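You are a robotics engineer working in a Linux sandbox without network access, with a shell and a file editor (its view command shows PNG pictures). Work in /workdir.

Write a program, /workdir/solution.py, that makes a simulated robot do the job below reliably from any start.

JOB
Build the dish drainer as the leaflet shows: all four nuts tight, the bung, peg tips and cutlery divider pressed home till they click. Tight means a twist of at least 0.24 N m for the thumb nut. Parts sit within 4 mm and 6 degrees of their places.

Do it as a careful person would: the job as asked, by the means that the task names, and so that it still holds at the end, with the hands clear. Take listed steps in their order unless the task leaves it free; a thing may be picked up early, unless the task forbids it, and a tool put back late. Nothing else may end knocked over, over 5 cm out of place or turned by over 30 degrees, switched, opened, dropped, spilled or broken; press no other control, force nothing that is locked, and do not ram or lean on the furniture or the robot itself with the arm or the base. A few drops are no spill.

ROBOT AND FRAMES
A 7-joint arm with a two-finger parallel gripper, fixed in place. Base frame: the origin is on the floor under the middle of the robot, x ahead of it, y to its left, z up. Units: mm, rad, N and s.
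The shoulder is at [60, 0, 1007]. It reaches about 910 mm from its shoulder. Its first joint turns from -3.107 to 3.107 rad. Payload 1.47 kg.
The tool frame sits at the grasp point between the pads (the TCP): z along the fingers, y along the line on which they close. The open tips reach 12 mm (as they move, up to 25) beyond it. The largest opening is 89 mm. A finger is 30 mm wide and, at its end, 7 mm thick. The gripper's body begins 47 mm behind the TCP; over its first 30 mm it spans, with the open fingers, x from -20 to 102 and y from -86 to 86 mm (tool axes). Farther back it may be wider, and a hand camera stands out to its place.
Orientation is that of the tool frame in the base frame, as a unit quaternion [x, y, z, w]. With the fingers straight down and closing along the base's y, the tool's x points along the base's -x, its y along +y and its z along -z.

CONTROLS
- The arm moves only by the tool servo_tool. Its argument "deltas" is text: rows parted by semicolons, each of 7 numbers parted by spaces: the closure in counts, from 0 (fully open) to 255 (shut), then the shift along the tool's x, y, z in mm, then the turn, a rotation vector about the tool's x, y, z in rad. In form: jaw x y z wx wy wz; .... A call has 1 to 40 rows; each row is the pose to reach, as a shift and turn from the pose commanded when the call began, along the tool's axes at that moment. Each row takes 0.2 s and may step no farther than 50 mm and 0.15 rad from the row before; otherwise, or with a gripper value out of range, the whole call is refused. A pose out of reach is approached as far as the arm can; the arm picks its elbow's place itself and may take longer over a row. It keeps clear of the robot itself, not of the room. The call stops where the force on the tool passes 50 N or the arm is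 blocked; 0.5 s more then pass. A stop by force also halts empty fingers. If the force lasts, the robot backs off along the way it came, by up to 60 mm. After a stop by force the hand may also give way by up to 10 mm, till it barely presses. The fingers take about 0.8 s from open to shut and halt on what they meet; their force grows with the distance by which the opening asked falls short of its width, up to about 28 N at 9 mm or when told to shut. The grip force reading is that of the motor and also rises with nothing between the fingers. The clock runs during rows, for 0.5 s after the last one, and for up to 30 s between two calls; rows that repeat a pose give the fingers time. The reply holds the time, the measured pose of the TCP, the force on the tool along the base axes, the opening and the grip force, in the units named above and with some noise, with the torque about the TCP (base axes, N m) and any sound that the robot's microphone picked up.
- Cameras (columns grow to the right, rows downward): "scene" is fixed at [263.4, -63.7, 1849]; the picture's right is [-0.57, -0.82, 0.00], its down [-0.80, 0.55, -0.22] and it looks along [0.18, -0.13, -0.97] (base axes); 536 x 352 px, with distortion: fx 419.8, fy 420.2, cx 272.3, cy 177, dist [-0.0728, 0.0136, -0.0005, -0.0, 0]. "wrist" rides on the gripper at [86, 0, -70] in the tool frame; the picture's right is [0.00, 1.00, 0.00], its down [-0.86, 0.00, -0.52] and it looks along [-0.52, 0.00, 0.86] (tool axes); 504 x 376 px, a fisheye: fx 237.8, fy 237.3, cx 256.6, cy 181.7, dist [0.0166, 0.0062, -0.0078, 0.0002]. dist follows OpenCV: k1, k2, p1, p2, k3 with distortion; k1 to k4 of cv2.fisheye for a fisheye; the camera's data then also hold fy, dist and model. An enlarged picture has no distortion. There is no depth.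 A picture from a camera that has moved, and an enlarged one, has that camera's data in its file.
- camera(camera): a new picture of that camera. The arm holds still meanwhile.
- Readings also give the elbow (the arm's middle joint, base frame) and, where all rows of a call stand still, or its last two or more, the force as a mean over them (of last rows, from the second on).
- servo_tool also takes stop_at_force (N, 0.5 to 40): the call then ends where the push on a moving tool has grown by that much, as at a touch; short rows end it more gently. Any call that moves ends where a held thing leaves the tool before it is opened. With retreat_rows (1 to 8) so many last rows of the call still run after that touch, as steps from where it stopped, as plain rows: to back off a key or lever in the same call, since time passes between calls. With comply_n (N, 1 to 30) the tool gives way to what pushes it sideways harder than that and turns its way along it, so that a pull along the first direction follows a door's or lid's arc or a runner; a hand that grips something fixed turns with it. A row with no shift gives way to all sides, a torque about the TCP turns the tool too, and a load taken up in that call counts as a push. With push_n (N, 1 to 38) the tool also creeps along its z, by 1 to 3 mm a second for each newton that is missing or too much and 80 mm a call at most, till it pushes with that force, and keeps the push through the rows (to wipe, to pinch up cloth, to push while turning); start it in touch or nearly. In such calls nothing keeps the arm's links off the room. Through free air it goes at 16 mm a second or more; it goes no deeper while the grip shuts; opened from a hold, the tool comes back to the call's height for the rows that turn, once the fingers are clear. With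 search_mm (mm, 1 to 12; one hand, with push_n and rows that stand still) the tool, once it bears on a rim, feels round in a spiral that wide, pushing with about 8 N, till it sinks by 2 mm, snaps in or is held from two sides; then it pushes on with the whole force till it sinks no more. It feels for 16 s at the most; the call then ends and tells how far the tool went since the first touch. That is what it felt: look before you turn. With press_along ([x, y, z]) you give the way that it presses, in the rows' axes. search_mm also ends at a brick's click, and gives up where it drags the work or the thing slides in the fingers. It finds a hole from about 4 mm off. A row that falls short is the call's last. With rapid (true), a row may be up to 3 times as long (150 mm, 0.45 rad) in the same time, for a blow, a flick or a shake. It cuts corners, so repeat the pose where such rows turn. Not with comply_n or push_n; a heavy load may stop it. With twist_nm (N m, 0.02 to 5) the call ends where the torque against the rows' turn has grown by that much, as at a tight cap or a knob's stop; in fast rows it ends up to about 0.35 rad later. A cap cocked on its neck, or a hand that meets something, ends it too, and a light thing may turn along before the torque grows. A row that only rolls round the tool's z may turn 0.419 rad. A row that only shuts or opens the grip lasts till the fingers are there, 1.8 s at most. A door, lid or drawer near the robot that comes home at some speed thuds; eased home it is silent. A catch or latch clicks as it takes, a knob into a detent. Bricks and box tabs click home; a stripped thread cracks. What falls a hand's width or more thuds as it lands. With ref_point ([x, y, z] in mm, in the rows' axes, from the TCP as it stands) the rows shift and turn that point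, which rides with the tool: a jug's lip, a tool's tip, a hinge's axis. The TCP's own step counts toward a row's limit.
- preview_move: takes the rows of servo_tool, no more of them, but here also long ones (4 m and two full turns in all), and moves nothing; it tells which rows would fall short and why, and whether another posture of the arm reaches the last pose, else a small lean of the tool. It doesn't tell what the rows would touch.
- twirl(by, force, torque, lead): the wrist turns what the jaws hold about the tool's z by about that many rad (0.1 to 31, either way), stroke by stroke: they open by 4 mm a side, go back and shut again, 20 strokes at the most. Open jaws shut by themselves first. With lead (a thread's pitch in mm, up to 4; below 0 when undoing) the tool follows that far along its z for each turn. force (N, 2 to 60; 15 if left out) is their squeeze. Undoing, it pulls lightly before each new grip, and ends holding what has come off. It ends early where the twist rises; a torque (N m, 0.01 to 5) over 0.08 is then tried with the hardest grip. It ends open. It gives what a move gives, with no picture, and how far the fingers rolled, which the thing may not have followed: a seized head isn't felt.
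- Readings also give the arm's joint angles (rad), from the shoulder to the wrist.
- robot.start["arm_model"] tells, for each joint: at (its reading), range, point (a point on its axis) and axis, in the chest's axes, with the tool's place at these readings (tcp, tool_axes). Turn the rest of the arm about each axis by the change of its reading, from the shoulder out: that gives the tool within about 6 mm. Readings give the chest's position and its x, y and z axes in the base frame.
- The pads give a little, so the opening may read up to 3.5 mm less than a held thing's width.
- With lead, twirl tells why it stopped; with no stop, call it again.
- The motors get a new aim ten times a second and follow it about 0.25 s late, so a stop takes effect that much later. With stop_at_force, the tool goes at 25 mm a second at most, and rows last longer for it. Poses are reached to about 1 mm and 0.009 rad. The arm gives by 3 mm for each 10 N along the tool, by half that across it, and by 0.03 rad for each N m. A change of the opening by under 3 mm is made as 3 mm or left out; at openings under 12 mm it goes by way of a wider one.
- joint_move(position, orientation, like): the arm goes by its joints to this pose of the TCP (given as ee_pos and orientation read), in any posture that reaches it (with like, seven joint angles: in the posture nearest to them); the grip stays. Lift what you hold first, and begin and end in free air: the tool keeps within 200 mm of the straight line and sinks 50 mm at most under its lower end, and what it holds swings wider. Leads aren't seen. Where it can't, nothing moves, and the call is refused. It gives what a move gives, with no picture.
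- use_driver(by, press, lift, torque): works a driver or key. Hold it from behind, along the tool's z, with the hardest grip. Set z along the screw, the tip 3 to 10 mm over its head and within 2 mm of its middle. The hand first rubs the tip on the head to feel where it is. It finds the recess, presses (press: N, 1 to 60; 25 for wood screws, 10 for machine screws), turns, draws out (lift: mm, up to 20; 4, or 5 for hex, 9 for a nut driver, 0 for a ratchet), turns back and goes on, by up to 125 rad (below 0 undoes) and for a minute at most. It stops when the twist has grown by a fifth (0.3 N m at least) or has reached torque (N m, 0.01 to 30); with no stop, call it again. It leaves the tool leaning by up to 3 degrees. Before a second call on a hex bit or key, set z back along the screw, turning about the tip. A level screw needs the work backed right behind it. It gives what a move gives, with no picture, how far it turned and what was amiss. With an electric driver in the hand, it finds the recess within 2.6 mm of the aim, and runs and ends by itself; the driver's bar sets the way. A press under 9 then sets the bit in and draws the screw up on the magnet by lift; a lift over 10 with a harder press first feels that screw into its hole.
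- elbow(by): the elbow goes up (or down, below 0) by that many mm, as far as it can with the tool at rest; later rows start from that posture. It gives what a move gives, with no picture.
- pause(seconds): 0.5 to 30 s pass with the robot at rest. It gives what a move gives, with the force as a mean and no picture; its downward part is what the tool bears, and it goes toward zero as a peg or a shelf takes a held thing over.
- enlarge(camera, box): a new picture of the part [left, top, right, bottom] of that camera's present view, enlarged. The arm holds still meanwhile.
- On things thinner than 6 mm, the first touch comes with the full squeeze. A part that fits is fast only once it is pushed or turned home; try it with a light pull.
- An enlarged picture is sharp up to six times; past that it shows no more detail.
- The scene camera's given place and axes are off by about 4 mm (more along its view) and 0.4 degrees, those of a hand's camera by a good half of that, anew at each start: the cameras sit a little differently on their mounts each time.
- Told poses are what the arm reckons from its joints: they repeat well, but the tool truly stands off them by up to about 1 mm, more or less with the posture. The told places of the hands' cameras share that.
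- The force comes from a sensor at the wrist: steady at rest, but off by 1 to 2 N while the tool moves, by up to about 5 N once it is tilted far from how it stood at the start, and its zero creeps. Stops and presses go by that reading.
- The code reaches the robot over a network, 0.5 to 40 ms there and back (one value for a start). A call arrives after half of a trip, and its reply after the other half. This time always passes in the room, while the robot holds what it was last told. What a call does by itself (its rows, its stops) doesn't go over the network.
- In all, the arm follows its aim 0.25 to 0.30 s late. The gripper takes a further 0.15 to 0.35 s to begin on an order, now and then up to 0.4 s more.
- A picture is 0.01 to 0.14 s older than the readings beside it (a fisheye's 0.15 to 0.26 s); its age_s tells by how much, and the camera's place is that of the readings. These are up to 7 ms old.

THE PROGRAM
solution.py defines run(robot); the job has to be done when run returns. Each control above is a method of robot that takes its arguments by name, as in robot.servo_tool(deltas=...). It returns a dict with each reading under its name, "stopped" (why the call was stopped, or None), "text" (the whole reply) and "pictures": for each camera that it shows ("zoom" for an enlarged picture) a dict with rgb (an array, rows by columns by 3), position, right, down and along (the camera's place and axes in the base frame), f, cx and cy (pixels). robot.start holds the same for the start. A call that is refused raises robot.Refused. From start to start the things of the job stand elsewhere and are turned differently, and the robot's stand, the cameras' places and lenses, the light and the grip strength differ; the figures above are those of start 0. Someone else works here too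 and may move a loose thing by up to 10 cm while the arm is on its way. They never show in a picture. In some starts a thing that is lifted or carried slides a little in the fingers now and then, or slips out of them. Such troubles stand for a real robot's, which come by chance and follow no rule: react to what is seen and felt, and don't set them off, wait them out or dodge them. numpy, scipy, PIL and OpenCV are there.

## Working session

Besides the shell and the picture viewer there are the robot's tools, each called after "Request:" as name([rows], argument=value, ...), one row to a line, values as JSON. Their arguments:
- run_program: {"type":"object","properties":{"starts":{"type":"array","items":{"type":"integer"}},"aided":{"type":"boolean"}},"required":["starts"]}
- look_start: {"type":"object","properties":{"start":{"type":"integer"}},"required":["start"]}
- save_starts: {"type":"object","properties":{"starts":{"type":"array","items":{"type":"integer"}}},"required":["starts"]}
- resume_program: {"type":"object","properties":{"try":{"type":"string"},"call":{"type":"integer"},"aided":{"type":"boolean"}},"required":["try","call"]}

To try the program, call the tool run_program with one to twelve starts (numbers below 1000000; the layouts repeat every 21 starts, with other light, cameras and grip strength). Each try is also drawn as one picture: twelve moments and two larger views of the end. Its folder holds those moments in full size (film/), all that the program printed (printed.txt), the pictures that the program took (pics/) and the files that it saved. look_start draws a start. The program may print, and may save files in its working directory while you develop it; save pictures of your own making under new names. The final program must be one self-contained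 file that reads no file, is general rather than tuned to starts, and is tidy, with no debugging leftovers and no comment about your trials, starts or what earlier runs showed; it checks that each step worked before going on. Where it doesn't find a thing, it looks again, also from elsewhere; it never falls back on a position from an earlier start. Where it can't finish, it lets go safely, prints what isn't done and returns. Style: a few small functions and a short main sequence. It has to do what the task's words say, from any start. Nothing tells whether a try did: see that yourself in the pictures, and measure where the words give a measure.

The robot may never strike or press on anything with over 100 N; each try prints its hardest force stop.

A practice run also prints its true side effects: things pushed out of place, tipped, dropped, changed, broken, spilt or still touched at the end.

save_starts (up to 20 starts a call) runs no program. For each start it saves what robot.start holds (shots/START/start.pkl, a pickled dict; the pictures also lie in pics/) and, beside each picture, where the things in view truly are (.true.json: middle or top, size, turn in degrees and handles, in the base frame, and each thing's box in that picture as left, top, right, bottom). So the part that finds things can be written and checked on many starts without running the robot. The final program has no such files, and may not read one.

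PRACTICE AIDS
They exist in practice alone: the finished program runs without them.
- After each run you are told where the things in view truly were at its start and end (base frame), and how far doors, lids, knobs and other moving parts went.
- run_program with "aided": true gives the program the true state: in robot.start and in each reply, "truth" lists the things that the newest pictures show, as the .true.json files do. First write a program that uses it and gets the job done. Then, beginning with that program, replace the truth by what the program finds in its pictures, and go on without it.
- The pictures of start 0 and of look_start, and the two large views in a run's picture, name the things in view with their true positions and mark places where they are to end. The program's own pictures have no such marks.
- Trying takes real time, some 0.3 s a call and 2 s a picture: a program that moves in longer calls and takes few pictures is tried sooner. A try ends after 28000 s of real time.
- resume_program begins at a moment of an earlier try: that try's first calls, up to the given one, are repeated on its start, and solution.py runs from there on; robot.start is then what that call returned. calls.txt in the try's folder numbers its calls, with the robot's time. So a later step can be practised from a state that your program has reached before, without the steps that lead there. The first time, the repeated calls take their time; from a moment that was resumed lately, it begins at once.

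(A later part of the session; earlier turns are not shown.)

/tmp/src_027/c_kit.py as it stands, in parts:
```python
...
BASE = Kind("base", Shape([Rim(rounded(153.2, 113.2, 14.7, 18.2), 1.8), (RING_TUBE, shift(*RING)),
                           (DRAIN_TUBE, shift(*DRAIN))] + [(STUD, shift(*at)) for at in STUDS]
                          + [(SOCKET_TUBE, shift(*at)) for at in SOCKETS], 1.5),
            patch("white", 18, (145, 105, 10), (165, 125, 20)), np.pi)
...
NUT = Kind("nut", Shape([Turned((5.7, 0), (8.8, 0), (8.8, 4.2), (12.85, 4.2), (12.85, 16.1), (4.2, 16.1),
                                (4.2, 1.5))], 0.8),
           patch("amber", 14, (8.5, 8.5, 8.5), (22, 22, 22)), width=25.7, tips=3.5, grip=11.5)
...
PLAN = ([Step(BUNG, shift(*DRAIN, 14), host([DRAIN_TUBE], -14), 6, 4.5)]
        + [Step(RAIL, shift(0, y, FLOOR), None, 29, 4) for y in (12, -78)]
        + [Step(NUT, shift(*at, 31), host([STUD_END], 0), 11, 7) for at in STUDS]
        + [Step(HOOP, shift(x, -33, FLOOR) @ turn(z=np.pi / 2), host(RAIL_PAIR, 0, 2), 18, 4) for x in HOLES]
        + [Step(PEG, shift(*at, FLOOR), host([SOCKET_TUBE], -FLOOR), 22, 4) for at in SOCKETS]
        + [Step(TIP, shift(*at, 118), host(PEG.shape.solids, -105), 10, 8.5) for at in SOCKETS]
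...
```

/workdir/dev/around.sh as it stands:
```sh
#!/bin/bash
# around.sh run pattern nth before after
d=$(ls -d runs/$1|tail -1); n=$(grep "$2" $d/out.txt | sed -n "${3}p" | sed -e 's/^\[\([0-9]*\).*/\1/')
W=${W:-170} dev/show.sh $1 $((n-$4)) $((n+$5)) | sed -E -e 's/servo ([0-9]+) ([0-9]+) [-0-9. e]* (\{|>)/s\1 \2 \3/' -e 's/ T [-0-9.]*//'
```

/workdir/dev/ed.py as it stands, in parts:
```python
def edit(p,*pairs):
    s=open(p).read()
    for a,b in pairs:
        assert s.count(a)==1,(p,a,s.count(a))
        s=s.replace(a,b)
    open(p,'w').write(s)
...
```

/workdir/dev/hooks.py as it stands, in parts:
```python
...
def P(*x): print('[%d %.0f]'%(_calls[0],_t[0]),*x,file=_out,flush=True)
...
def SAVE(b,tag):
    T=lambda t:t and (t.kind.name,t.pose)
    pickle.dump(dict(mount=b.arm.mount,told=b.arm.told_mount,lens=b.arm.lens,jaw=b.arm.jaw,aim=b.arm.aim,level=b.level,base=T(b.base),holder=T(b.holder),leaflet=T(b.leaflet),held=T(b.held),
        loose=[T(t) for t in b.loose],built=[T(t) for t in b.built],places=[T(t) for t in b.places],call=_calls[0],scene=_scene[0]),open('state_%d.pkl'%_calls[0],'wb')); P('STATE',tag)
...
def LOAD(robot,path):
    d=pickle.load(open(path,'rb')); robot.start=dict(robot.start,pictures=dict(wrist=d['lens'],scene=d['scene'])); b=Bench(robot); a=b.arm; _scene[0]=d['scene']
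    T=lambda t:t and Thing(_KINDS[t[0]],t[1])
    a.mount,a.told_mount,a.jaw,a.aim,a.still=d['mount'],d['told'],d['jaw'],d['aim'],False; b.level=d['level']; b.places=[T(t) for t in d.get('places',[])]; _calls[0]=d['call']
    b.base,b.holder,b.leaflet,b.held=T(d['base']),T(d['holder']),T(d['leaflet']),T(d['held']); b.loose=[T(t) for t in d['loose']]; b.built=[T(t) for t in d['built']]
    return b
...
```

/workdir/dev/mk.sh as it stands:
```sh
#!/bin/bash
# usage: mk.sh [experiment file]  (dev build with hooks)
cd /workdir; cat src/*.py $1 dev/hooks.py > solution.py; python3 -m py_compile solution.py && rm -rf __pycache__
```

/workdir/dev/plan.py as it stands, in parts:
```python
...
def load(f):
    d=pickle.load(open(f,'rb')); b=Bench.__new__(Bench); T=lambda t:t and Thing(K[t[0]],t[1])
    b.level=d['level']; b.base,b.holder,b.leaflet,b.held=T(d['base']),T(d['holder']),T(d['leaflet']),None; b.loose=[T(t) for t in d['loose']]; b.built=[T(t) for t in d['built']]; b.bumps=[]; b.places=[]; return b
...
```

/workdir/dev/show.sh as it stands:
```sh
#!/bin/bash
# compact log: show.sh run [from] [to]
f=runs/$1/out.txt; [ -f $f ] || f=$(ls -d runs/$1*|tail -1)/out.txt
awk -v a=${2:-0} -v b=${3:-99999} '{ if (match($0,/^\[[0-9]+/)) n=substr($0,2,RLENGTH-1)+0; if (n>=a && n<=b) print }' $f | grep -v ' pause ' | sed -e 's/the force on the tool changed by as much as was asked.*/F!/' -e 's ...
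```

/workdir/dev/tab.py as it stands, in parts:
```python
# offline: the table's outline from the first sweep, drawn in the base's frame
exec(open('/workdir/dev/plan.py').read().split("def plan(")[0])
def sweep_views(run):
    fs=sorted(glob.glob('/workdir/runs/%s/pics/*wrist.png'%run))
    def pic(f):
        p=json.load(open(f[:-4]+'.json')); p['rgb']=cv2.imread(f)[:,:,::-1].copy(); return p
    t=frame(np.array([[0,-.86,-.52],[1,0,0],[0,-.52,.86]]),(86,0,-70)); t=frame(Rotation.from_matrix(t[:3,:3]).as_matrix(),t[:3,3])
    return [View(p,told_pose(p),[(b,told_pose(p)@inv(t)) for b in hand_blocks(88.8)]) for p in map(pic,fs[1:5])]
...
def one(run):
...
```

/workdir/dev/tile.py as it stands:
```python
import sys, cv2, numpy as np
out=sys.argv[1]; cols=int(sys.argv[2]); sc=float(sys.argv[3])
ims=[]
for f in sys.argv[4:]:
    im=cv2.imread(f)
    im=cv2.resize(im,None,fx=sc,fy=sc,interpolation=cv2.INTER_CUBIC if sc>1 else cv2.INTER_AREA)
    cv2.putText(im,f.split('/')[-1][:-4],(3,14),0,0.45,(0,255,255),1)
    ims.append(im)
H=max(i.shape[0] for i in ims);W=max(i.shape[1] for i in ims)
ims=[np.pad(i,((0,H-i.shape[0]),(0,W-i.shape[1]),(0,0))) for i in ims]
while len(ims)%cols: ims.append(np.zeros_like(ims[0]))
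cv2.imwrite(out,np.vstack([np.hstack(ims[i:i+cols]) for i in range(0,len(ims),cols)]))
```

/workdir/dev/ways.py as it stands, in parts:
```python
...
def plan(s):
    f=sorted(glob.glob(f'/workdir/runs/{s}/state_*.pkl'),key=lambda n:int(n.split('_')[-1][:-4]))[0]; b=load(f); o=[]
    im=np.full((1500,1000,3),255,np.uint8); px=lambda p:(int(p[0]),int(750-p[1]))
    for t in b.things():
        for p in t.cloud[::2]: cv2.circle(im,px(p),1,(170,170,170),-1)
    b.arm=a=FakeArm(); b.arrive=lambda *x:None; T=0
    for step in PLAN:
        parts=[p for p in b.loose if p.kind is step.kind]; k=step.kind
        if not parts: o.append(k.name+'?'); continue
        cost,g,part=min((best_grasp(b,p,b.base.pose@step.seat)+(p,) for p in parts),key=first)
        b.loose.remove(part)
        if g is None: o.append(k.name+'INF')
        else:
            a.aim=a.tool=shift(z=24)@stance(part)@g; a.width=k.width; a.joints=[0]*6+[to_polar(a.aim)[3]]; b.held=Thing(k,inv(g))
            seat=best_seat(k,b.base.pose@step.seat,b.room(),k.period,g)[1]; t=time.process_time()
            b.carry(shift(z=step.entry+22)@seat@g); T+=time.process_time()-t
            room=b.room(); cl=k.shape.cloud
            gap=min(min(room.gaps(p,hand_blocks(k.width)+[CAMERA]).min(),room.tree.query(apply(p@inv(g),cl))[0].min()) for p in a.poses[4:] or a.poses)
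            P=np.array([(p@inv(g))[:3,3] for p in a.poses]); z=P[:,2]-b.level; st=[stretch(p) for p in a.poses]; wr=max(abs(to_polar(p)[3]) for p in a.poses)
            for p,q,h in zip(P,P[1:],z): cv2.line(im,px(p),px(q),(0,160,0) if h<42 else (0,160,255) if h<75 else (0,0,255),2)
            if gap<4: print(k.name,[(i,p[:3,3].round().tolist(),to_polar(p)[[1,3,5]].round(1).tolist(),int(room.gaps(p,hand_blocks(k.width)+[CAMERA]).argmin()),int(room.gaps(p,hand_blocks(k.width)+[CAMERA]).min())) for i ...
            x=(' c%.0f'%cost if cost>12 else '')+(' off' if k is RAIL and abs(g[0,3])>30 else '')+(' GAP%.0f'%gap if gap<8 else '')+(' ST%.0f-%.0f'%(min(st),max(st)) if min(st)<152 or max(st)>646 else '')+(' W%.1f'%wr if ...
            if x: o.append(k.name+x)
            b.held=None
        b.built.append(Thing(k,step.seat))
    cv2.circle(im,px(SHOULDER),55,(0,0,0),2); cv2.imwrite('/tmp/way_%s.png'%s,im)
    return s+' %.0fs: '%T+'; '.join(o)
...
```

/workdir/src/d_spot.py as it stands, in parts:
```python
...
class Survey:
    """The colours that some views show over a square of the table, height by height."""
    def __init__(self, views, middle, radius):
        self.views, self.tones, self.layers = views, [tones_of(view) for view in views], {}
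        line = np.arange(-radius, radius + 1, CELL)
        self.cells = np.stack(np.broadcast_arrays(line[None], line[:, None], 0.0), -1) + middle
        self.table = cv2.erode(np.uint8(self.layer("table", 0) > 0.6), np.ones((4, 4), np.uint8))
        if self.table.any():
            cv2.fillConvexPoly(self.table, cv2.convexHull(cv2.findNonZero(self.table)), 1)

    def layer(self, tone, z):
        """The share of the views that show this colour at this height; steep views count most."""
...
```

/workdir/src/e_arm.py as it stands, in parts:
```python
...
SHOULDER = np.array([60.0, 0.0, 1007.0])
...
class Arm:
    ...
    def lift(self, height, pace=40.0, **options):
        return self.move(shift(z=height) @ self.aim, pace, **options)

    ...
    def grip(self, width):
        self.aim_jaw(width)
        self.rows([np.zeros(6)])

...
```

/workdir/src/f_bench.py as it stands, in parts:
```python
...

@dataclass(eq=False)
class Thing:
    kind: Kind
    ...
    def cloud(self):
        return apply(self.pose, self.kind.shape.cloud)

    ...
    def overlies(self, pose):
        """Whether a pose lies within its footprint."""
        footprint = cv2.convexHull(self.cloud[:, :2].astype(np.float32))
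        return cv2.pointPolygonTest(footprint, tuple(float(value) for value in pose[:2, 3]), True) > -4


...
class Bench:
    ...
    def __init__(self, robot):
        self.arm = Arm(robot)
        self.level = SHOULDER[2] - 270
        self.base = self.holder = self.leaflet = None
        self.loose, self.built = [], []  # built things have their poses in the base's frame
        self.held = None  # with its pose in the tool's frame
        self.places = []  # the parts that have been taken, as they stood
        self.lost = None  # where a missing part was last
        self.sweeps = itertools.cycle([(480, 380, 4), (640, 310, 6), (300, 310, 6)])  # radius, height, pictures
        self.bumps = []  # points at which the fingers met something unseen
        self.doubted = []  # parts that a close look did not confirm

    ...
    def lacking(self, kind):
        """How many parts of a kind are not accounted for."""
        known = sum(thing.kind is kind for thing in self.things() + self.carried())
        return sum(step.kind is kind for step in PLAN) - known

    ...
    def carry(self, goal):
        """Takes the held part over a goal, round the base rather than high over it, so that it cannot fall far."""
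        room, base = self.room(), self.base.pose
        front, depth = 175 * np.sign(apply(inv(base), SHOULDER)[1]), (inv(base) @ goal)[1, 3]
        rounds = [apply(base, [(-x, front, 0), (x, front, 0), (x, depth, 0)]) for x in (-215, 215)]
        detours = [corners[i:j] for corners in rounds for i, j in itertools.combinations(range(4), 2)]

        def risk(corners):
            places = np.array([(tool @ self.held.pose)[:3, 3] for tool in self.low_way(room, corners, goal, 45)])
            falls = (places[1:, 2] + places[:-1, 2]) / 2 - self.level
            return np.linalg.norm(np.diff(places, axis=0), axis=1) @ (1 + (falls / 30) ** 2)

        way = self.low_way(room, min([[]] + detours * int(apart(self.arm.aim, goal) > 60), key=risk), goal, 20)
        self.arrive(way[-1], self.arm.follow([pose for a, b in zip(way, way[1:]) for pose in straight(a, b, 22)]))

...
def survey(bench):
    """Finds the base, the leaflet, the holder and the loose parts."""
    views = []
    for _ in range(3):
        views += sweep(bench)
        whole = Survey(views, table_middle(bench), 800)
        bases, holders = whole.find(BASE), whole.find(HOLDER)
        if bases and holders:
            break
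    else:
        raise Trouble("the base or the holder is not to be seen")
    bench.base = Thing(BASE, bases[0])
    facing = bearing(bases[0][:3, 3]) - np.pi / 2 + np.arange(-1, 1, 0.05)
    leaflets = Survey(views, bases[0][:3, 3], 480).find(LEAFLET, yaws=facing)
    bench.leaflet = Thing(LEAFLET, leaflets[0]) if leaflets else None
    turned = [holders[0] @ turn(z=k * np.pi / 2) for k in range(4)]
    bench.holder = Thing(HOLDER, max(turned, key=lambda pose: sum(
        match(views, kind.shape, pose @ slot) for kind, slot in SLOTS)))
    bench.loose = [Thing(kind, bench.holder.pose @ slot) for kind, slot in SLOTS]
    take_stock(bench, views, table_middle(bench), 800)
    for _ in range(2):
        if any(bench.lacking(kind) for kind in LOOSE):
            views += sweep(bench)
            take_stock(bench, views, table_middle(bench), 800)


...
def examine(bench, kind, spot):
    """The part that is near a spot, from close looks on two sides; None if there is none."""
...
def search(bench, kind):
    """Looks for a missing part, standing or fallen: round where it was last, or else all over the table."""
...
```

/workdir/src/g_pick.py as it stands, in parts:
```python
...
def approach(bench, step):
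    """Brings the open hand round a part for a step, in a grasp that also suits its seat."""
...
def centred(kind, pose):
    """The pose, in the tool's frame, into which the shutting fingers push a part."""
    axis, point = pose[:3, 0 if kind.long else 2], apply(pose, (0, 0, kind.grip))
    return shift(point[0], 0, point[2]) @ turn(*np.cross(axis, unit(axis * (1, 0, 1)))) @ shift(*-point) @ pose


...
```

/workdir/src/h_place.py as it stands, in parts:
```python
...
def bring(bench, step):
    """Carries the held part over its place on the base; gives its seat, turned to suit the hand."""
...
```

```bash
cd /workdir; cat dev/x2.py; echo ------; cat dev/x3.py; echo -----; cat dev/x_common.py; grep STATE runs/028_start54/out.txt | head -6; grep STATE runs/028_start57/out.txt | sed -n '14,19p'; sed -n '115,118p' runs/028_start54/calls.txt | cut -c1-150
```

```text
# ---- experiment: drop each part once on its way
import zlib
_bring0=bring; _dropped=set(); _rng=[None]
STEPS=[0,1,2,3,4,7,8,9,12,13,15,16,18,19]
def bring(bench,step):
    i=PLAN.index(step)
    if i not in _dropped and i not in (2,):
        _dropped.add(i); arm=bench.arm; r=_rng[0]
        seat=best_seat(step.kind,bench.base.pose@step.seat,inv(bench.held.pose),bench.room(),step.kind.period)[1]
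        goal=within_reach(shift(z=150)@seat@inv(bench.held.pose),635); f=r.uniform(-0.6,0.8); h=SAFE+(20 if i>3 else 0)
        if f<0: arm.move(within_reach(shift(z=r.uniform(20,h-24))@arm.aim,635))
        else:
            arm.move(within_reach(shift(z=h-24)@arm.aim,635)); poses=arc(arm.aim,frame(goal[:3,:3],np.r_[goal[:2,3],arm.aim[2,3]]),arm.joints[6]); arm.follow(poses[:1+int(f*len(poses))])
        P('DROP',step.kind.name,(arm.tool@bench.held.pose)[:3,3].round())
        arm.aim_jaw(arm.width+5); arm.rows([np.r_[r.uniform(-5,5,2),0,0,0,0]*k for k in (1,2,3)]); arm.grip(0)
        if arm.width>step.kind.width-6: P('NOT DROPPED')
        bench.check_hold()
    return _bring0(bench,step)
_secure0=secure
def secure(bench,part,heard):
    if part.kind is NUT:
        part.pose=shift(z=6)@part.pose; return step_back(bench.arm,NUT)
    return _secure0(bench,part,heard)
_build0=build
def run(robot):
    bench=Bench(robot); _rng[0]=np.random.default_rng(zlib.crc32(robot.start['pictures']['wrist']['rgb'].tobytes()))
    prepare(bench); failed=0
    for i in STEPS:
        step=PLAN[i]
        try: build(bench,step); P('DONE',step.kind.name)
        except Trouble as t:
            P('FAILED',step.kind.name,t); failed+=1
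            if bench.held: bench.held=None; bench.arm.grip(60)
            bench.built.append(Thing(step.kind,step.seat))
            if failed>2: break
------

def run(robot):
    b=LOAD(robot,'/workdir/runs/022_start20/state_311.pkl')
    d=pickle.load(open('/workdir/runs/022_start20/state_29.pkl','rb'))
    b.places=[Thing(_KINDS[n],p) for n,p in d['loose'] if n=='rail' or n=='nut' and p[1,3]>-100]
    build(b,PLAN[6])
-----
def TRUTH(b,name):
    P('truth',[(t.get('centre'),t.get('yaw'),t.get('tilt')) for t in b.arm.now.get('truth',[]) if name in t['name']])
ENTRY={BUNG:4,RAIL:29,NUT:11,HOOP:18,PEG:22,TIP:10,CUP:9,DIVIDER:6.7}
def _host(kind,seat):
    down=shift(z=-seat[2,3])
    if kind is BUNG: return Shape([(tube(8.7,10.3,15,20),down)],0.8)
    if kind is RAIL: return Shape([(STUD,down@shift(x)) for x in(-120,120)],0.8)
    if kind is NUT: return Shape([(STUD,down)],0.5)
    if kind is HOOP: return Shape([(Block((-30,-12,13),(30,12,31),[(0,4)]),down@shift(x)@turn(z=np.pi/2)) for x in(-45,45)],2)
    if kind is PEG: return Shape([(tube(7.3,8.9,13,35),down)],0.8)
    if kind is TIP: return Shape([(Turned((0,85),(7,85),(7,105),(5,105),(5,113.5),(3.7,115),(0,115)),down@shift(z=13))],0.5)
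    if kind is CUP: return Shape([(tube(29.3,31.4,33.5,22),down)],1.5)
    if kind is DIVIDER: return Shape([(Turned((25.7,60),(28.3,60),(28.3,100),(25.7,100)),down@shift(z=13))],1.5)
def sight_seat(b,local):
    arm,kind=b.arm,b.held.kind
    sight_base(b); pose=b.base.pose@local; host=_host(kind,local)
    if kind is RAIL: return pose
    v=arm.zoom(apply(pose,host.cloud),6).behind(Thing(kind,arm.tool@b.held.pose).solids)
    score,found=fit([v],host,pose,(3,3,0,0,0,0.01*(kind is HOOP)),5 if kind is TIP else 2.5)
    return found if score>0.35 else pose
def hover(b,seat):
    arm,kind=b.arm,b.held.kind
    pts=np.r_[b.obstacles(),COLUMN]
    local=inv(b.base.pose)@best_seat(kind,b.base.pose@seat,inv(b.held.pose),pts)[1]
    b.travel(shift(z=ENTRY[kind]+18)@b.base.pose@local@inv(b.held.pose)); sight_held(b); pose=sight_seat(b,local)
    goal=lambda z,x=0,y=0:pose@shift(x,y,z)@inv(b.held.pose)
    arm.move(goal(ENTRY[kind]+4)); state(b,pose,'hover')
    return local,pose,goal
def state(b,pose,tag):
    e=to_twist(inv(pose)@b.arm.tool@b.held.pose); P(tag,'part in seat frame',e[:3],np.degrees(e[3:])); return e[2]
def drop(b,local):
    arm=b.arm; k=b.held.kind; arm.grip(k.width+7); arm.lift(k.shape.cloud[:,2].max()-k.tips+25,15); b.built.append(Thing(k,local)); b.held=None
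    p=b.fitted()[-1]; v=arm.look() if k is RAIL else arm.zoom(p.cloud); SNAP(v)
    fit([v],k.shape,p.pose,(.3,.3,5,.03,.03,.02),3)
def nearest(b,kind): return min((t for t in b.loose if t.kind is kind),key=lambda t:apart(t.pose,b.base.pose))
def rescan(b,part):
    p=part.pose[:3,3]; v=overhead(b,bearing(p),min(apart(part.pose,shift(*SHOULDER))-110,560),260)
    S=Survey([v.behind([s for t in b.things() if t not in b.loose for s in t.solids])],p,200); f=S.find(part.kind,4); P('rescan',part.kind.name,[q[:3,3] for q in f]); SNAP(v,[(part.kind.shape,q) for q in f])
    if f: part.pose=min(f,key=lambda q:apart(q,part.pose))
def simple(b,kind,seat,press=0,scan=True):
    arm=b.arm; part=nearest(b,kind)
    if scan and kind in LOOSE: rescan(b,part)
    pick(b,part,b.base.pose@seat); sight_held(b)
    local,pose,goal=hover(b,seat); SAVE(b,kind.name+' hover')
    arm.move(goal(-3),1.5,stop_at_force=6); z=state(b,pose,'touch')
    if z>ENTRY[kind]/2 and kind in(RAIL,HOOP,PEG,CUP):
        arm.rows([np.zeros(6)]*3,push_n=10,search_mm=4); z=state(b,pose,'searched')
    if press:
        arm.move(goal(-15),1.5,stop_at_force=press); state(b,pose,'pressed')
    return local,pose,goal
[34 68] STATE step 0 bung
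[61 107] STATE step 1 rail
[88 145] STATE step 2 rail
[116 182] STATE step 3 nut
[191 296] STATE step 4 nut
[280 459] STATE step 5 nut
[543 803] STATE step 13 peg
[568 840] STATE step 14 peg
[594 877] STATE step 15 tip
[621 921] STATE step 16 tip
[706 1063] STATE step 17 tip
[737 1106] STATE step 18 cup
115 182.3 s pause
116 182.3 s camera
117 185.7 s servo_tool
118 188.4 s servo_tool
```

```bash
cd /workdir; cat > dev/x4.py <<'E'

def fetch(bench, step):
    kind, arm = step.kind, bench.arm
    if bench.lacking(kind):
        search(bench, kind)
    part = approach(bench, step)
    arm.grip(kind.width - 3); P('force',arm.now['grasp_force'])
    bench.loose.remove(part)
    bench.places += [part] * (not part.fallen)
    bench.held = Thing(kind, centred(kind, inv(arm.tool) @ part.pose))
    arm.lift(24, 8); P('force',arm.now['grasp_force'])
def run(robot):
    b=LOAD(robot,'/workdir/runs/028_start54/state_116.pkl')
    fetch(b,PLAN[3]); spot=b.arm.tool
    try: bring(b,PLAN[3])
    except Trouble as t: P(t)
    P('force',b.arm.now['grasp_force']); b.held=None
    examine(b,NUT,spot)
E
dev/mk.sh dev/x4.py
```

```text
(no output)
```

Request:
resume_program(try="028_start54", call=116)

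```text
start 54: the program ran to its end; ended at 212 s after 23 calls; force stops 0; side effects: none; picture: runs/029_start54/film.png
truly, at the start (base frame, mm): dish drainer base middle [473.0, 411.0, 761.0], turned -53.0 degrees; bamboo rail middle [246.0, 495.0, 749.0], turned -143.0 degrees; bamboo rail middle [226.0, 629.0, 749.0], turned 56.0 degrees; plate hoop middle [597.0, 155.0, 795.0], turned -42.0 degrees; plate hoop middle [623.0, 131.0, 795.0], turned -42.0 degrees; plate hoop middle [650.0, 107.0, 795.0], turned -42.0 degrees; plate hoop middle [673.0, 86.0, 795.0], turned -42.0 degrees; plate hoop middle [703.0, 58.0, 795.0], turned -42.0 degrees; glass peg middle [671.0, 223.0, 801.0], turned -42.0 degrees; glass peg middle [716.0, 182.0, 801.0], turned -42.0 degrees; glass peg middle [760.0, 142.0, 801.0], turned -42.0 degrees; cutlery cup middle [20.0, 637.0, 790.0], turned 66.0 degrees; drain bung middle [503.0, 50.0, 753.0], turned -8.0 degrees; thumb nut middle [258.0, 363.0, 748.0], turned -63.0 degrees; thumb nut middle [470.0, 176.0, 748.0], turned 123.0 degrees; thumb nut middle [381.0, 229.0, 748.0], turned 155.0 degrees
truly, at the end (base frame, mm): dish drainer base middle [473.0, 411.0, 761.0], turned -53.0 degrees; bamboo rail middle [483.0, 418.0, 762.0], turned -53.0 degrees; bamboo rail middle [411.0, 364.0, 762.0], turned 127.0 degrees; plate hoop middle [597.0, 155.0, 795.0], turned -42.0 degrees; plate hoop middle [623.0, 131.0, 795.0], turned -42.0 degrees; plate hoop middle [650.0, 107.0, 795.0], turned -42.0 degrees; plate hoop middle [673.0, 86.0, 795.0], turned -42.0 degrees; plate hoop middle [703.0, 58.0, 795.0], turned -42.0 degrees; glass peg middle [671.0, 223.0, 801.0], turned -42.0 degrees; glass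 peg middle [716.0, 182.0, 801.0], turned -42.0 degrees; glass peg middle [760.0, 142.0, 801.0], turned -42.0 degrees; cutlery cup middle [20.0, 637.0, 790.0], turned 66.0 degrees; drain bung middle [458.0, 377.0, 767.0], turned 59.0 degrees; thumb nut middle [258.0, 363.0, 748.0], turned -63.0 degrees; thumb nut middle [470.0, 176.0, 748.0], turned 123.0 degrees; thumb nut middle [381.0, 229.0, 748.0], turned 155.0 degrees
```

```bash
cd /workdir; W=220 dev/show.sh 029_start54 124 150 | grep -v any_poses | sed -E -e 's/servo ([0-9]+) ([0-9]+) [-0-9. e]* (\{|>)/s\1 \2 \3/' -e 's/ T [-0-9.]*//'
```

```text
[124 196]    fit sight NUT [2] 0.81 at [305.39 270.51 739.7 ] d [ 0.11 -0.32 -0.  ] [ 0. -0.  0.] 0.1s
[125 197]    s1 135 > 305.1 270.9 785.7 F 0.5 0.0 -0.5 w 41.5
[126 198]    s4 135 {'stop_at_force': 8} > 304.4 270.9 767.7 F 0.5 0.0 0.0 w 41.5
[127 200]    s1 189 > 305.3 270.6 767.6 F 0.5 -0.2 -0.2 w 25.8
[127 200] force 18.3
[128 201]    s3 189 > 304.5 270.4 792.2 F 0.6 0.2 -0.9 w 25.8
[128 201] force 18.3
[128 201]    WAY nut corners 0 n 16 z [25, 26, 26, 26, 26, 32, 43, 43, 43, 43, 43, 43, 43, 54, 54, 64] 64
[129 204]    s15 189 > 341.0 354.1 808.4 F 0.3 -0.1 -0.7 w 22.4 stopped in row 6: the held thing left the tool; the commanded pose is now the measured one
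[130 205] the arm did not get to its goal
[130 205] force 0.0
[131 206]    s3 189 > 340.8 353.9 890.2 F 0.5 -0.2 -0.4 w 22.4
[132 208]    s6 0 > 308.7 170.2 909.8 F 0.5 -0.1 -0.4 w 88.7
[136 211]    s5 0 > 204.6 264.5 909.8 F 0.4 0.2 -0.4 w 88.7
[139 212]    EXAMINE nut [304. 270.] None 12.9s ('-0.00', [55, 56])
[139 212] end
```

```bash
cd /workdir; ls runs/029_start54/pics; python3 dev/tile.py /tmp/t.png 2 1 runs/029_start54/pics/134_wrist.png runs/029_start54/pics/138_wrist.png runs/028_start54/fits/039.jpg runs/028_start54/fits/040.jpg
```

```text
138_wrist.json
138_wrist.png
144_wrist.json
144_wrist.png
147_zoom.json
147_zoom.png
158_wrist.json
158_wrist.png
159_zoom.json
159_zoom.png
163_wrist.json
163_wrist.png
164_zoom.json
164_zoom.png[ WARN:0@0.008] global loadsave.cpp:275 findDecoder imread_('runs/029_start54/pics/134_wrist.png'): can't open/read file: check file path/integrity
Traceback (most recent call last):
  File "/workdir/dev/tile.py", line 6, in <module>
    im=cv2.resize(im,None,fx=sc,fy=sc,interpolation=cv2.INTER_CUBIC if sc>1 else cv2.INTER_AREA)
cv2.error: OpenCV(4.12.0) /io/opencv/modules/imgproc/src/resize.cpp:4208: error: (-215:Assertion failed) !ssize.empty() in function 'resize'
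```

View /tmp/t.png

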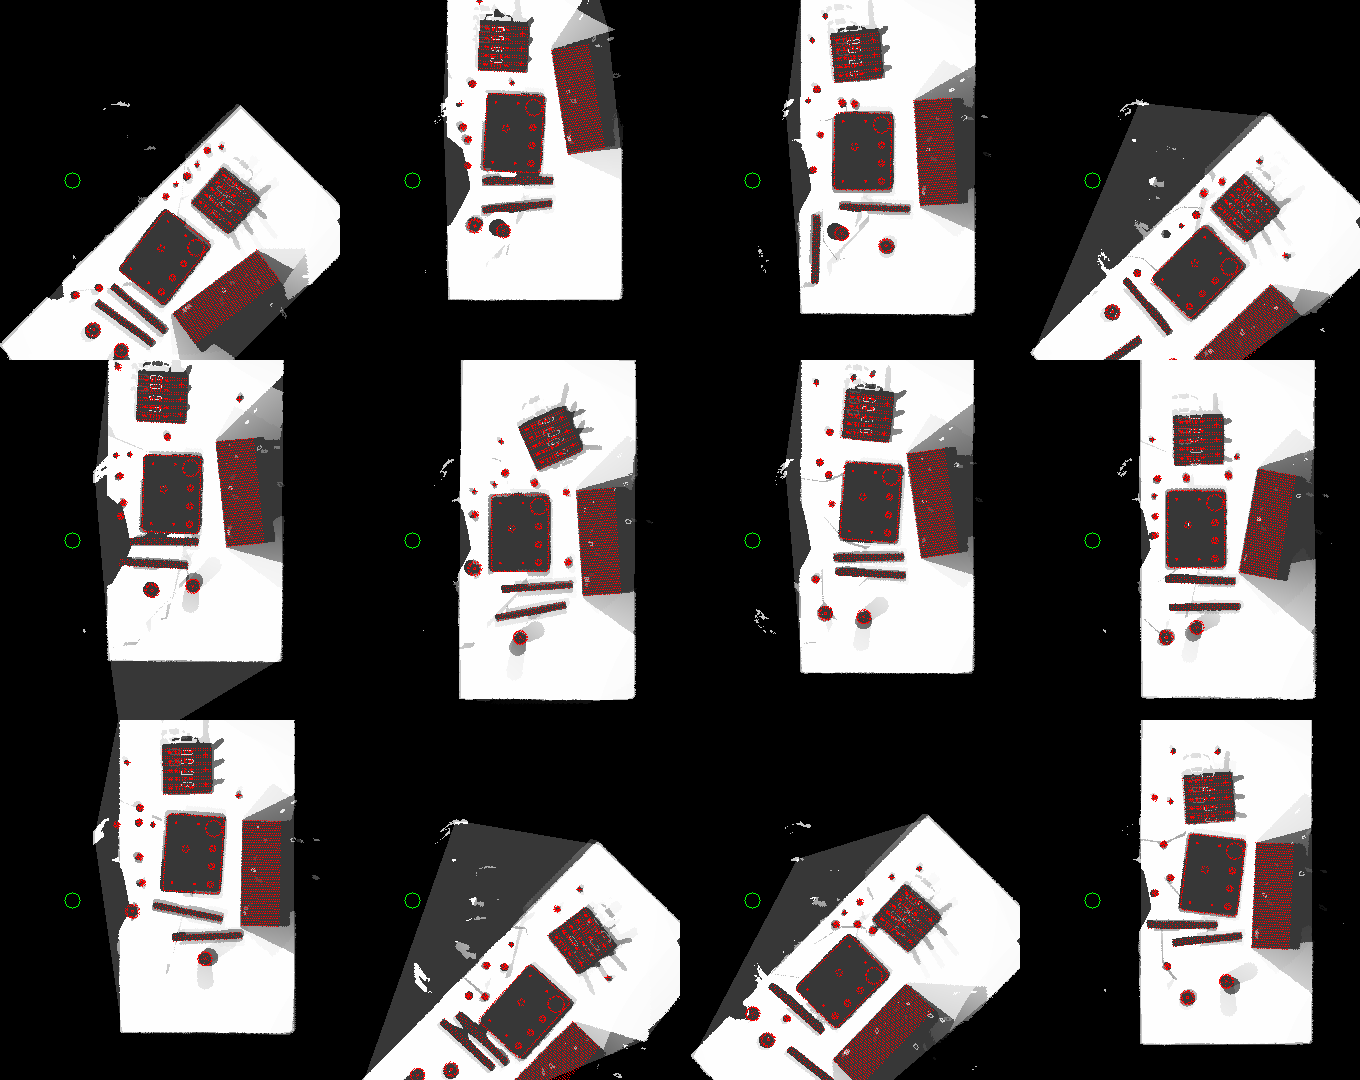

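```bash
cd /workdir; python3 dev/tile.py /tmp/t2.png 2 1 runs/029_start54/pics/158_wrist.png runs/029_start54/pics/163_wrist.png runs/028_start54/fits/039.jpg runs/028_start54/fits/040.jpg
```

```text
(no output)
```

View /tmp/t2.png

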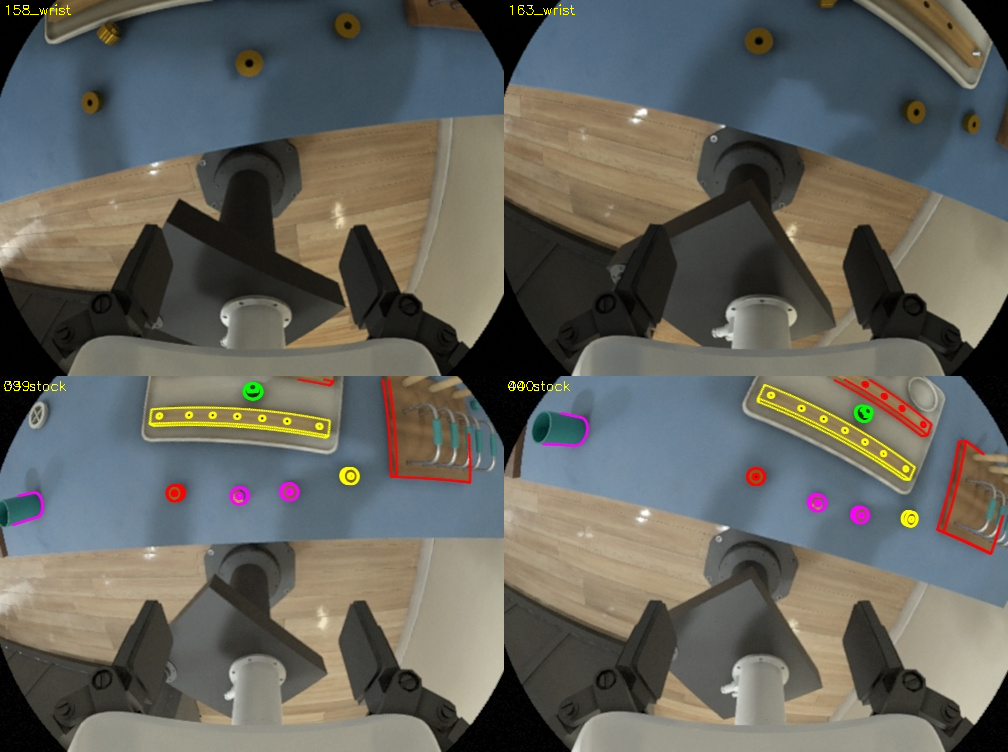

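```bash
cd /workdir; W=170 dev/around.sh 028_start54 'met something' 1 9 14 | grep -v any_poses; echo; W=150 dev/around.sh 028_start42 'hoop did not' 1 8 36 | grep -v -E 'WAY|sight_fixture' | cut -c1-140
```

```text
[485 778]    s1 199 > 444.0 388.6 909.6 F -0.3 0.5 -0.7 w 19.7
[486 780]    s10 199 > 647.8 108.8 903.7 F -0.2 0.6 -0.6 w 19.7
[488 782]    fit sight_fixture HOLDER [165] 0.92 at [664.32 127.45 741.1 ] d [-0.28  0.08  1.4 ] [ 0.02 -0.    0.1 ] 0.1s
[488 782]    stock gone [] lack [] [166] 0.2s
[488 782]    chose hoop [674.  85. 744.] polar [620.09  -0.7   -0.     0.  ] at [ 0.  0. 97.] 1.2s
[489 784]    s1 199 > 647.5 108.7 909.1 F -0.4 0.3 -0.6 w 19.7
[490 785]    s3 199 > 674.3 84.2 879.6 F 0.0 0.1 -1.0 w 19.7
[492 786]    fit sight HOOP [167] 0.84 at [674.65  84.45 743.7 ] d [ 0.38 -0.32 -0.  ] [-2.74  0.06 -0.05] 0.3s
[493 787]    s1 199 > 671.7 87.9 873.7 F -0.1 0.4 -0.6 w 19.7
[494 789]    s7 199 {'stop_at_force': 8} > 671.2 87.9 860.4 F -0.4 0.3 -0.9 w 19.7 stopped in row 5: F!
[494 789] PRINT trying again: the fingers met something on their way to the hoop
[494 789]    chose hoop [648. 109. 744.] polar [592.91  -0.65  -0.24   0.15] at [ -3.   4. 114.] 0.8s
[495 790]    s2 199 > 671.3 88.1 910.2 F 0.0 0.7 -1.3 w 19.7
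[496 792]    s4 199 > 643.2 109.7 921.8 F -0.2 0.1 -0.5 w 19.7
[498 793]    fit sight_fixture HOLDER [168] 0.92 at [664.86 126.9  740.67] d [ 0.54 -0.56  0.97] [ 0.01  0.   -0.05] 0.1s
[498 793]    stock gone [] lack [] [169] 0.1s
[498 793]    chose hoop [648. 108. 744.] polar [593.33  -0.65  -0.24   0.15] at [ -3.   4. 114.] 0.8s
[499 795]    s2 199 > 642.9 109.2 897.3 F -0.3 0.5 -0.7 w 19.7
[501 796]    fit sight HOOP [170] 0.81 at [647.87 109.14 743.7 ] d [-0.21  0.78  0.  ] [-2.71 -0.13  0.09] 0.3s
[502 797]    s1 199 > 639.9 112.9 892.1 F -0.1 0.3 -0.5 w 19.7
[503 799]    s7 199 {'stop_at_force': 8} > 639.8 112.3 856.8 F -0.1 0.4 -0.6 w 19.7
[504 800]    s1 255 > 639.9 112.2 857.0 F 0.6 -0.1 -0.3 w 12.2
[505 802]    s3 255 > 639.3 112.8 881.8 F 0.3 0.6 -1.5 w 12.2
[505 802]    WAY hoop corners 0 n 21 z [28, 132, 132, 136, 136, 136, 136, 136, 136, 136, 141] 141
[506 810]    s24 255 > 462.2 361.8 993.9 F 0.2 0.2 -1.5 w 12.2
[508 810]    fit sight_fixture BASE [171] 0.82 at [471.32 408.62 740.57] d [-0.05 -0.05  0.87] [-0.04 -0.02  0.05] 0.2s

[441 678]    s4 255 > 509.7 -188.5 889.4 F -0.4 0.3 -0.5 w 12.0
[443 680]    fit sight_held HOOP [98] 0.61 at [ 508.71 -187.84  792.24] d [ 0.05  0.39 -0.09] [ 0.29  0.07 -0.57] 0.1s
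[443 680]    fit sight_held HOOP [99] 0.62 at [ 508.69 -187.82  792.  ] d [ 0.03  0.41 -0.32] [ 0.3  -0.03 -0.6 ] 0.0s
[443 680]    fit sight_held HOOP [100] 0.62 at [ 508.67 -187.83  791.95] d [ 0.01  0.39 -0.37] [ 0.3  -0.05 -0.6 ] 2.1s
[444 680]    fit sight_seat ? [101] 0.77 at [ 508.98 -189.63  753.6 ] d [ 0.75 -0.39 -0.  ] [ 0. -0. -0.] 0.1s
[445 683]    s1 255 > 510.1 -189.4 873.3 F -0.3 0.1 -0.6 w 12.0
[446 685]    s16 255 {'stop_at_force': 6} > 509.9 -189.0 865.6 F -0.5 0.0 0.2 w 12.0 stopped in row 7: F!
[447 686]    s5 255 {'stop_at_force': 12} > 509.5 -189.3 879.3 F -0.2 0.0 -0.5 w 12.0
[447 686] PRINT trying again: the hoop did not go in
[448 688]    s6 255 > 508.7 -189.9 979.5 F -0.1 0.2 -0.3 w 12.0
[451 691]    s4 255 > 509.2 -189.7 889.3 F -0.3 0.0 -0.1 w 12.0
[453 692]    fit sight_held HOOP [103] 0.62 at [ 507.71 -189.01  791.73] d [-0.29  0.44 -0.01] [0.3  0.07 0.08] 0.1s
[453 692]    fit sight_held HOOP [104] 0.63 at [ 507.72 -189.02  791.84] d [-0.28  0.43  0.11] [0.29 0.15 0.1 ] 0.0s
[453 692]    fit sight_held HOOP [105] 0.64 at [ 505.36 -189.29  791.31] d [-2.64  0.16 -0.43] [ 0.24  1.16 -0.05] 2.1s
[454 692]    fit sight_seat ? [106] 0.77 at [ 508.73 -189.78  753.6 ] d [ 0.54 -0.41 -0.  ] [ 0.   -0.    0.01] 0.1s
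[455 695]    s1 255 > 509.9 -189.9 873.6 F -0.4 0.1 -0.3 w 12.0
[456 696]    s1 255 > 510.0 -189.9 873.2 F -0.3 0.0 -0.2 w 12.0
[457 698]    s16 255 {'stop_at_force': 6} > 509.9 -189.7 865.6 F -0.9 -0.2 -0.1 w 12.0 stopped in row 7: F!
[458 700]    s12 255 {'stop_at_force': 14} > 509.9 -190.5 864.8 F -0.5 0.7 -0.2 w 12.0 stopped in row 6: F!
[459 701]    s5 255 {'stop_at_force': 12} > 509.8 -189.7 879.4 F -0.4 -0.1 -0.4 w 12.0
[459 701] PRINT trying again: the hoop did not go in
[460 703]    s6 255 > 509.6 -188.7 979.7 F -0.4 0.1 -0.5 w 12.0
[463 706]    s4 255 > 509.9 -188.1 889.0 F -0.2 0.1 -0.4 w 12.0
[465 707]    fit sight_held HOOP [108] 0.63 at [ 508.39 -187.07  791.67] d [-0.74  1.59  0.04] [ 0.95  0.23 -0.05] 0.1s
[465 707]    fit sight_held HOOP [109] 0.63 at [ 508.59 -187.14  791.93] d [-0.55  1.52  0.3 ] [0.91 0.27 0.06] 0.0s
[465 707]    fit sight_held HOOP [110] 0.60 at [ 498.26 -188.59  794.9 ] d [-10.87   0.06   3.28] [ 0.44  6.73 -0.18] 2.2s
[466 707]    fit sight_seat ? [111] 0.76 at [ 509.24 -189.62  753.6 ] d [ 0.71 -0.13 -0.  ] [ 0. -0. -0.] 0.1s
[467 710]    s1 255 > 510.4 -188.8 873.0 F -0.5 -0.3 -0.6 w 12.0
[468 712]    s15 255 {'stop_at_force': 6} > 510.3 -189.4 865.9 F -0.2 -0.8 0.5 w 12.0 stopped in row 7: F!
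[469 714]    s12 255 {'stop_at_force': 14} > 510.2 -189.9 865.7 F -0.4 -2.1 0.9 w 12.0 stopped in row 6: F!
[470 715]    s5 255 {'stop_at_force': 12} > 509.9 -188.6 878.5 F -0.2 -0.2 -0.4 w 12.0
[470 715] PRINT trying again: the hoop did not go in
[471 717]    s6 255 > 510.2 -188.4 979.1 F -0.1 -0.1 -0.4 w 12.0
[474 720]    s4 255 > 509.7 -188.4 888.3 F -0.4 0.1 -0.5 w 12.0
[476 721]    fit sight_held HOOP [113] 0.62 at [ 508.28 -188.51  791.2 ] d [-0.05 -0.17  0.04] [-0.07  0.04 -0.02] 0.1s
[476 721]    fit sight_held HOOP [114] 0.61 at [ 508.39 -188.49  791.22] d [ 0.06 -0.15  0.06] [-0.06 -0.03 -0.01] 0.0s
[476 721]    fit sight_held HOOP [115] 0.61 at [ 508.4  -188.57  791.4 ] d [ 0.07 -0.23  0.24] [-0.1   0.06  0.06] 2.2s
[477 721]    fit sight_seat ? [116] 0.77 at [ 509.12 -189.59  753.6 ] d [ 0.54 -0.   -0.  ] [ 0.   -0.    0.04] 0.1s
[478 724]    s1 255 > 510.1 -188.6 872.8 F -0.3 -0.1 -0.7 w 12.0
[479 725]    s1 255 > 510.1 -189.6 872.7 F -0.5 -0.1 -0.4 w 12.0
[480 728]    s15 255 {'stop_at_force': 6} > 510.1 -189.5 850.1 F -0.6 -0.1 0.5 w 12.0 stopped in row 15: F!
[480 728]    inserted hoop [-0.04 -0.18 -0.9 ] [ 0.04 -0.07 -0.41]
[481 729]    s1 199 > 510.1 -189.4 850.2 F -0.4 0.0 0.3 w 19.6
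[482 731]    s4 199 > 509.8 -190.2 897.2 F -0.4 0.0 0.2 w 19.6
```

```bash
cd /workdir; cp -r src /tmp/src_028; python3 - <<'E'
exec(open('dev/ed.py').read())
edit('src/d_spot.py',('''        self.table = cv2.erode(np.uint8(self.layer("table", 0) > 0.6), np.ones((4, 4), np.uint8))
        if self.table.any():
            cv2.fillConvexPoly(self.table, cv2.convexHull(cv2.findNonZero(self.table)), 1)
''','''        self.bare = cv2.erode(np.uint8(self.layer("table", 0) > 0.6), np.ones((4, 4), np.uint8))
        self.table = self.bare.copy()
        if self.bare.any():
            cv2.fillConvexPoly(self.table, cv2.convexHull(cv2.findNonZero(self.bare)), 1)

    def edge(self):
        """The corners of the table, from the large patches of its colour."""
        labels, stats = cv2.connectedComponentsWithStats(self.bare)[1:3]
        areas = stats[1:, cv2.CC_STAT_AREA]
        large = np.isin(labels, 1 + np.flatnonzero(areas > areas.max() / 10))
        return cv2.convexHull(self.cells[large][:, :2].astype(np.float32))
'''))
edit('src/f_bench.py',
('''@dataclass(eq=False)
class Thing:''','''def depth_in(polygon, point):
    """How far a point lies within a polygon, seen from above; below 0 outside."""
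    return cv2.pointPolygonTest(polygon, (float(point[0]), float(point[1])), True)


@dataclass(eq=False)
class Thing:'''),
('''        footprint = cv2.convexHull(self.cloud[:, :2].astype(np.float32))
        return cv2.pointPolygonTest(footprint, tuple(float(value) for value in pose[:2, 3]), True) > -4
''','''        return depth_in(cv2.convexHull(self.cloud[:, :2].astype(np.float32)), pose[:3, 3]) > -4
'''),
('''        self.base = self.holder = self.leaflet = None
''','''        self.edge = self.base = self.holder = self.leaflet = None
'''),
('''        """Takes the held part over a goal, round the base rather than high over it, so that it cannot fall far."""''',
 '''        """Takes the held part over a goal by a way that is low and keeps off the table's edge."""'''),
('175 * np.sign','160 * np.sign'),
('''            falls = (places[1:, 2] + places[:-1, 2]) / 2 - self.level
            return np.linalg.norm(np.diff(places, axis=0), axis=1) @ (1 + (falls / 30) ** 2)
''','''            hazards = [1 + ((place[2] - self.level) / 30) ** 2 + 15 * np.exp(-depth_in(self.edge, place) / 60)
                       for place in (places[1:] + places[:-1]) / 2]
            return np.linalg.norm(np.diff(places, axis=0), axis=1) @ hazards
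'''),
('''    bench.base = Thing(BASE, bases[0])
''','''    bench.edge, bench.base = whole.edge(), Thing(BASE, bases[0])
'''))
edit('dev/hooks.py',("level=b.level,base=","level=b.level,edge=b.edge,base="),("b.level=d['level'];","b.level=d['level']; b.edge=d.get('edge');"))
edit('dev/ways.py',("b=load(f); o=[]","b=load(f); o=[]; b.edge=Survey(sweep_views(s),np.r_[SHOULDER[:2]+(350,0),737.],800).edge()"),
 ('''exec(open('/workdir/dev/plan.py').read().split("def plan(")[0])''','''exec(open('/workdir/dev/tab.py').read().split("def one(")[0])'''),
 ("    b.arm=a=","    cv2.polylines(im,[np.int32([px(p) for p in b.edge[:,0]])],True,(200,80,0),3)\n    b.arm=a="))
E
cd dev; time python3 ways.py 028_start46 028_start45 028_start57 028_start42 022_start17 022_start10; python3 tile.py /tmp/t.png 3 0.45 /tmp/way_028_start46.png /tmp/way_028_start45.png /tmp/way_028_start57.png /tmp/way_028_start42.png /tmp/way_022_start17.png /tmp/way_022_start10.png
```

```text
028_start46 57s: rail Z142
028_start45 57s: 
028_start57 58s: 
028_start42 60s: rail off
022_start17 59s: tip c16
022_start10 54s: bung?
real	4m20.959s
user	8m36.035s
sys	0m0.358s
```

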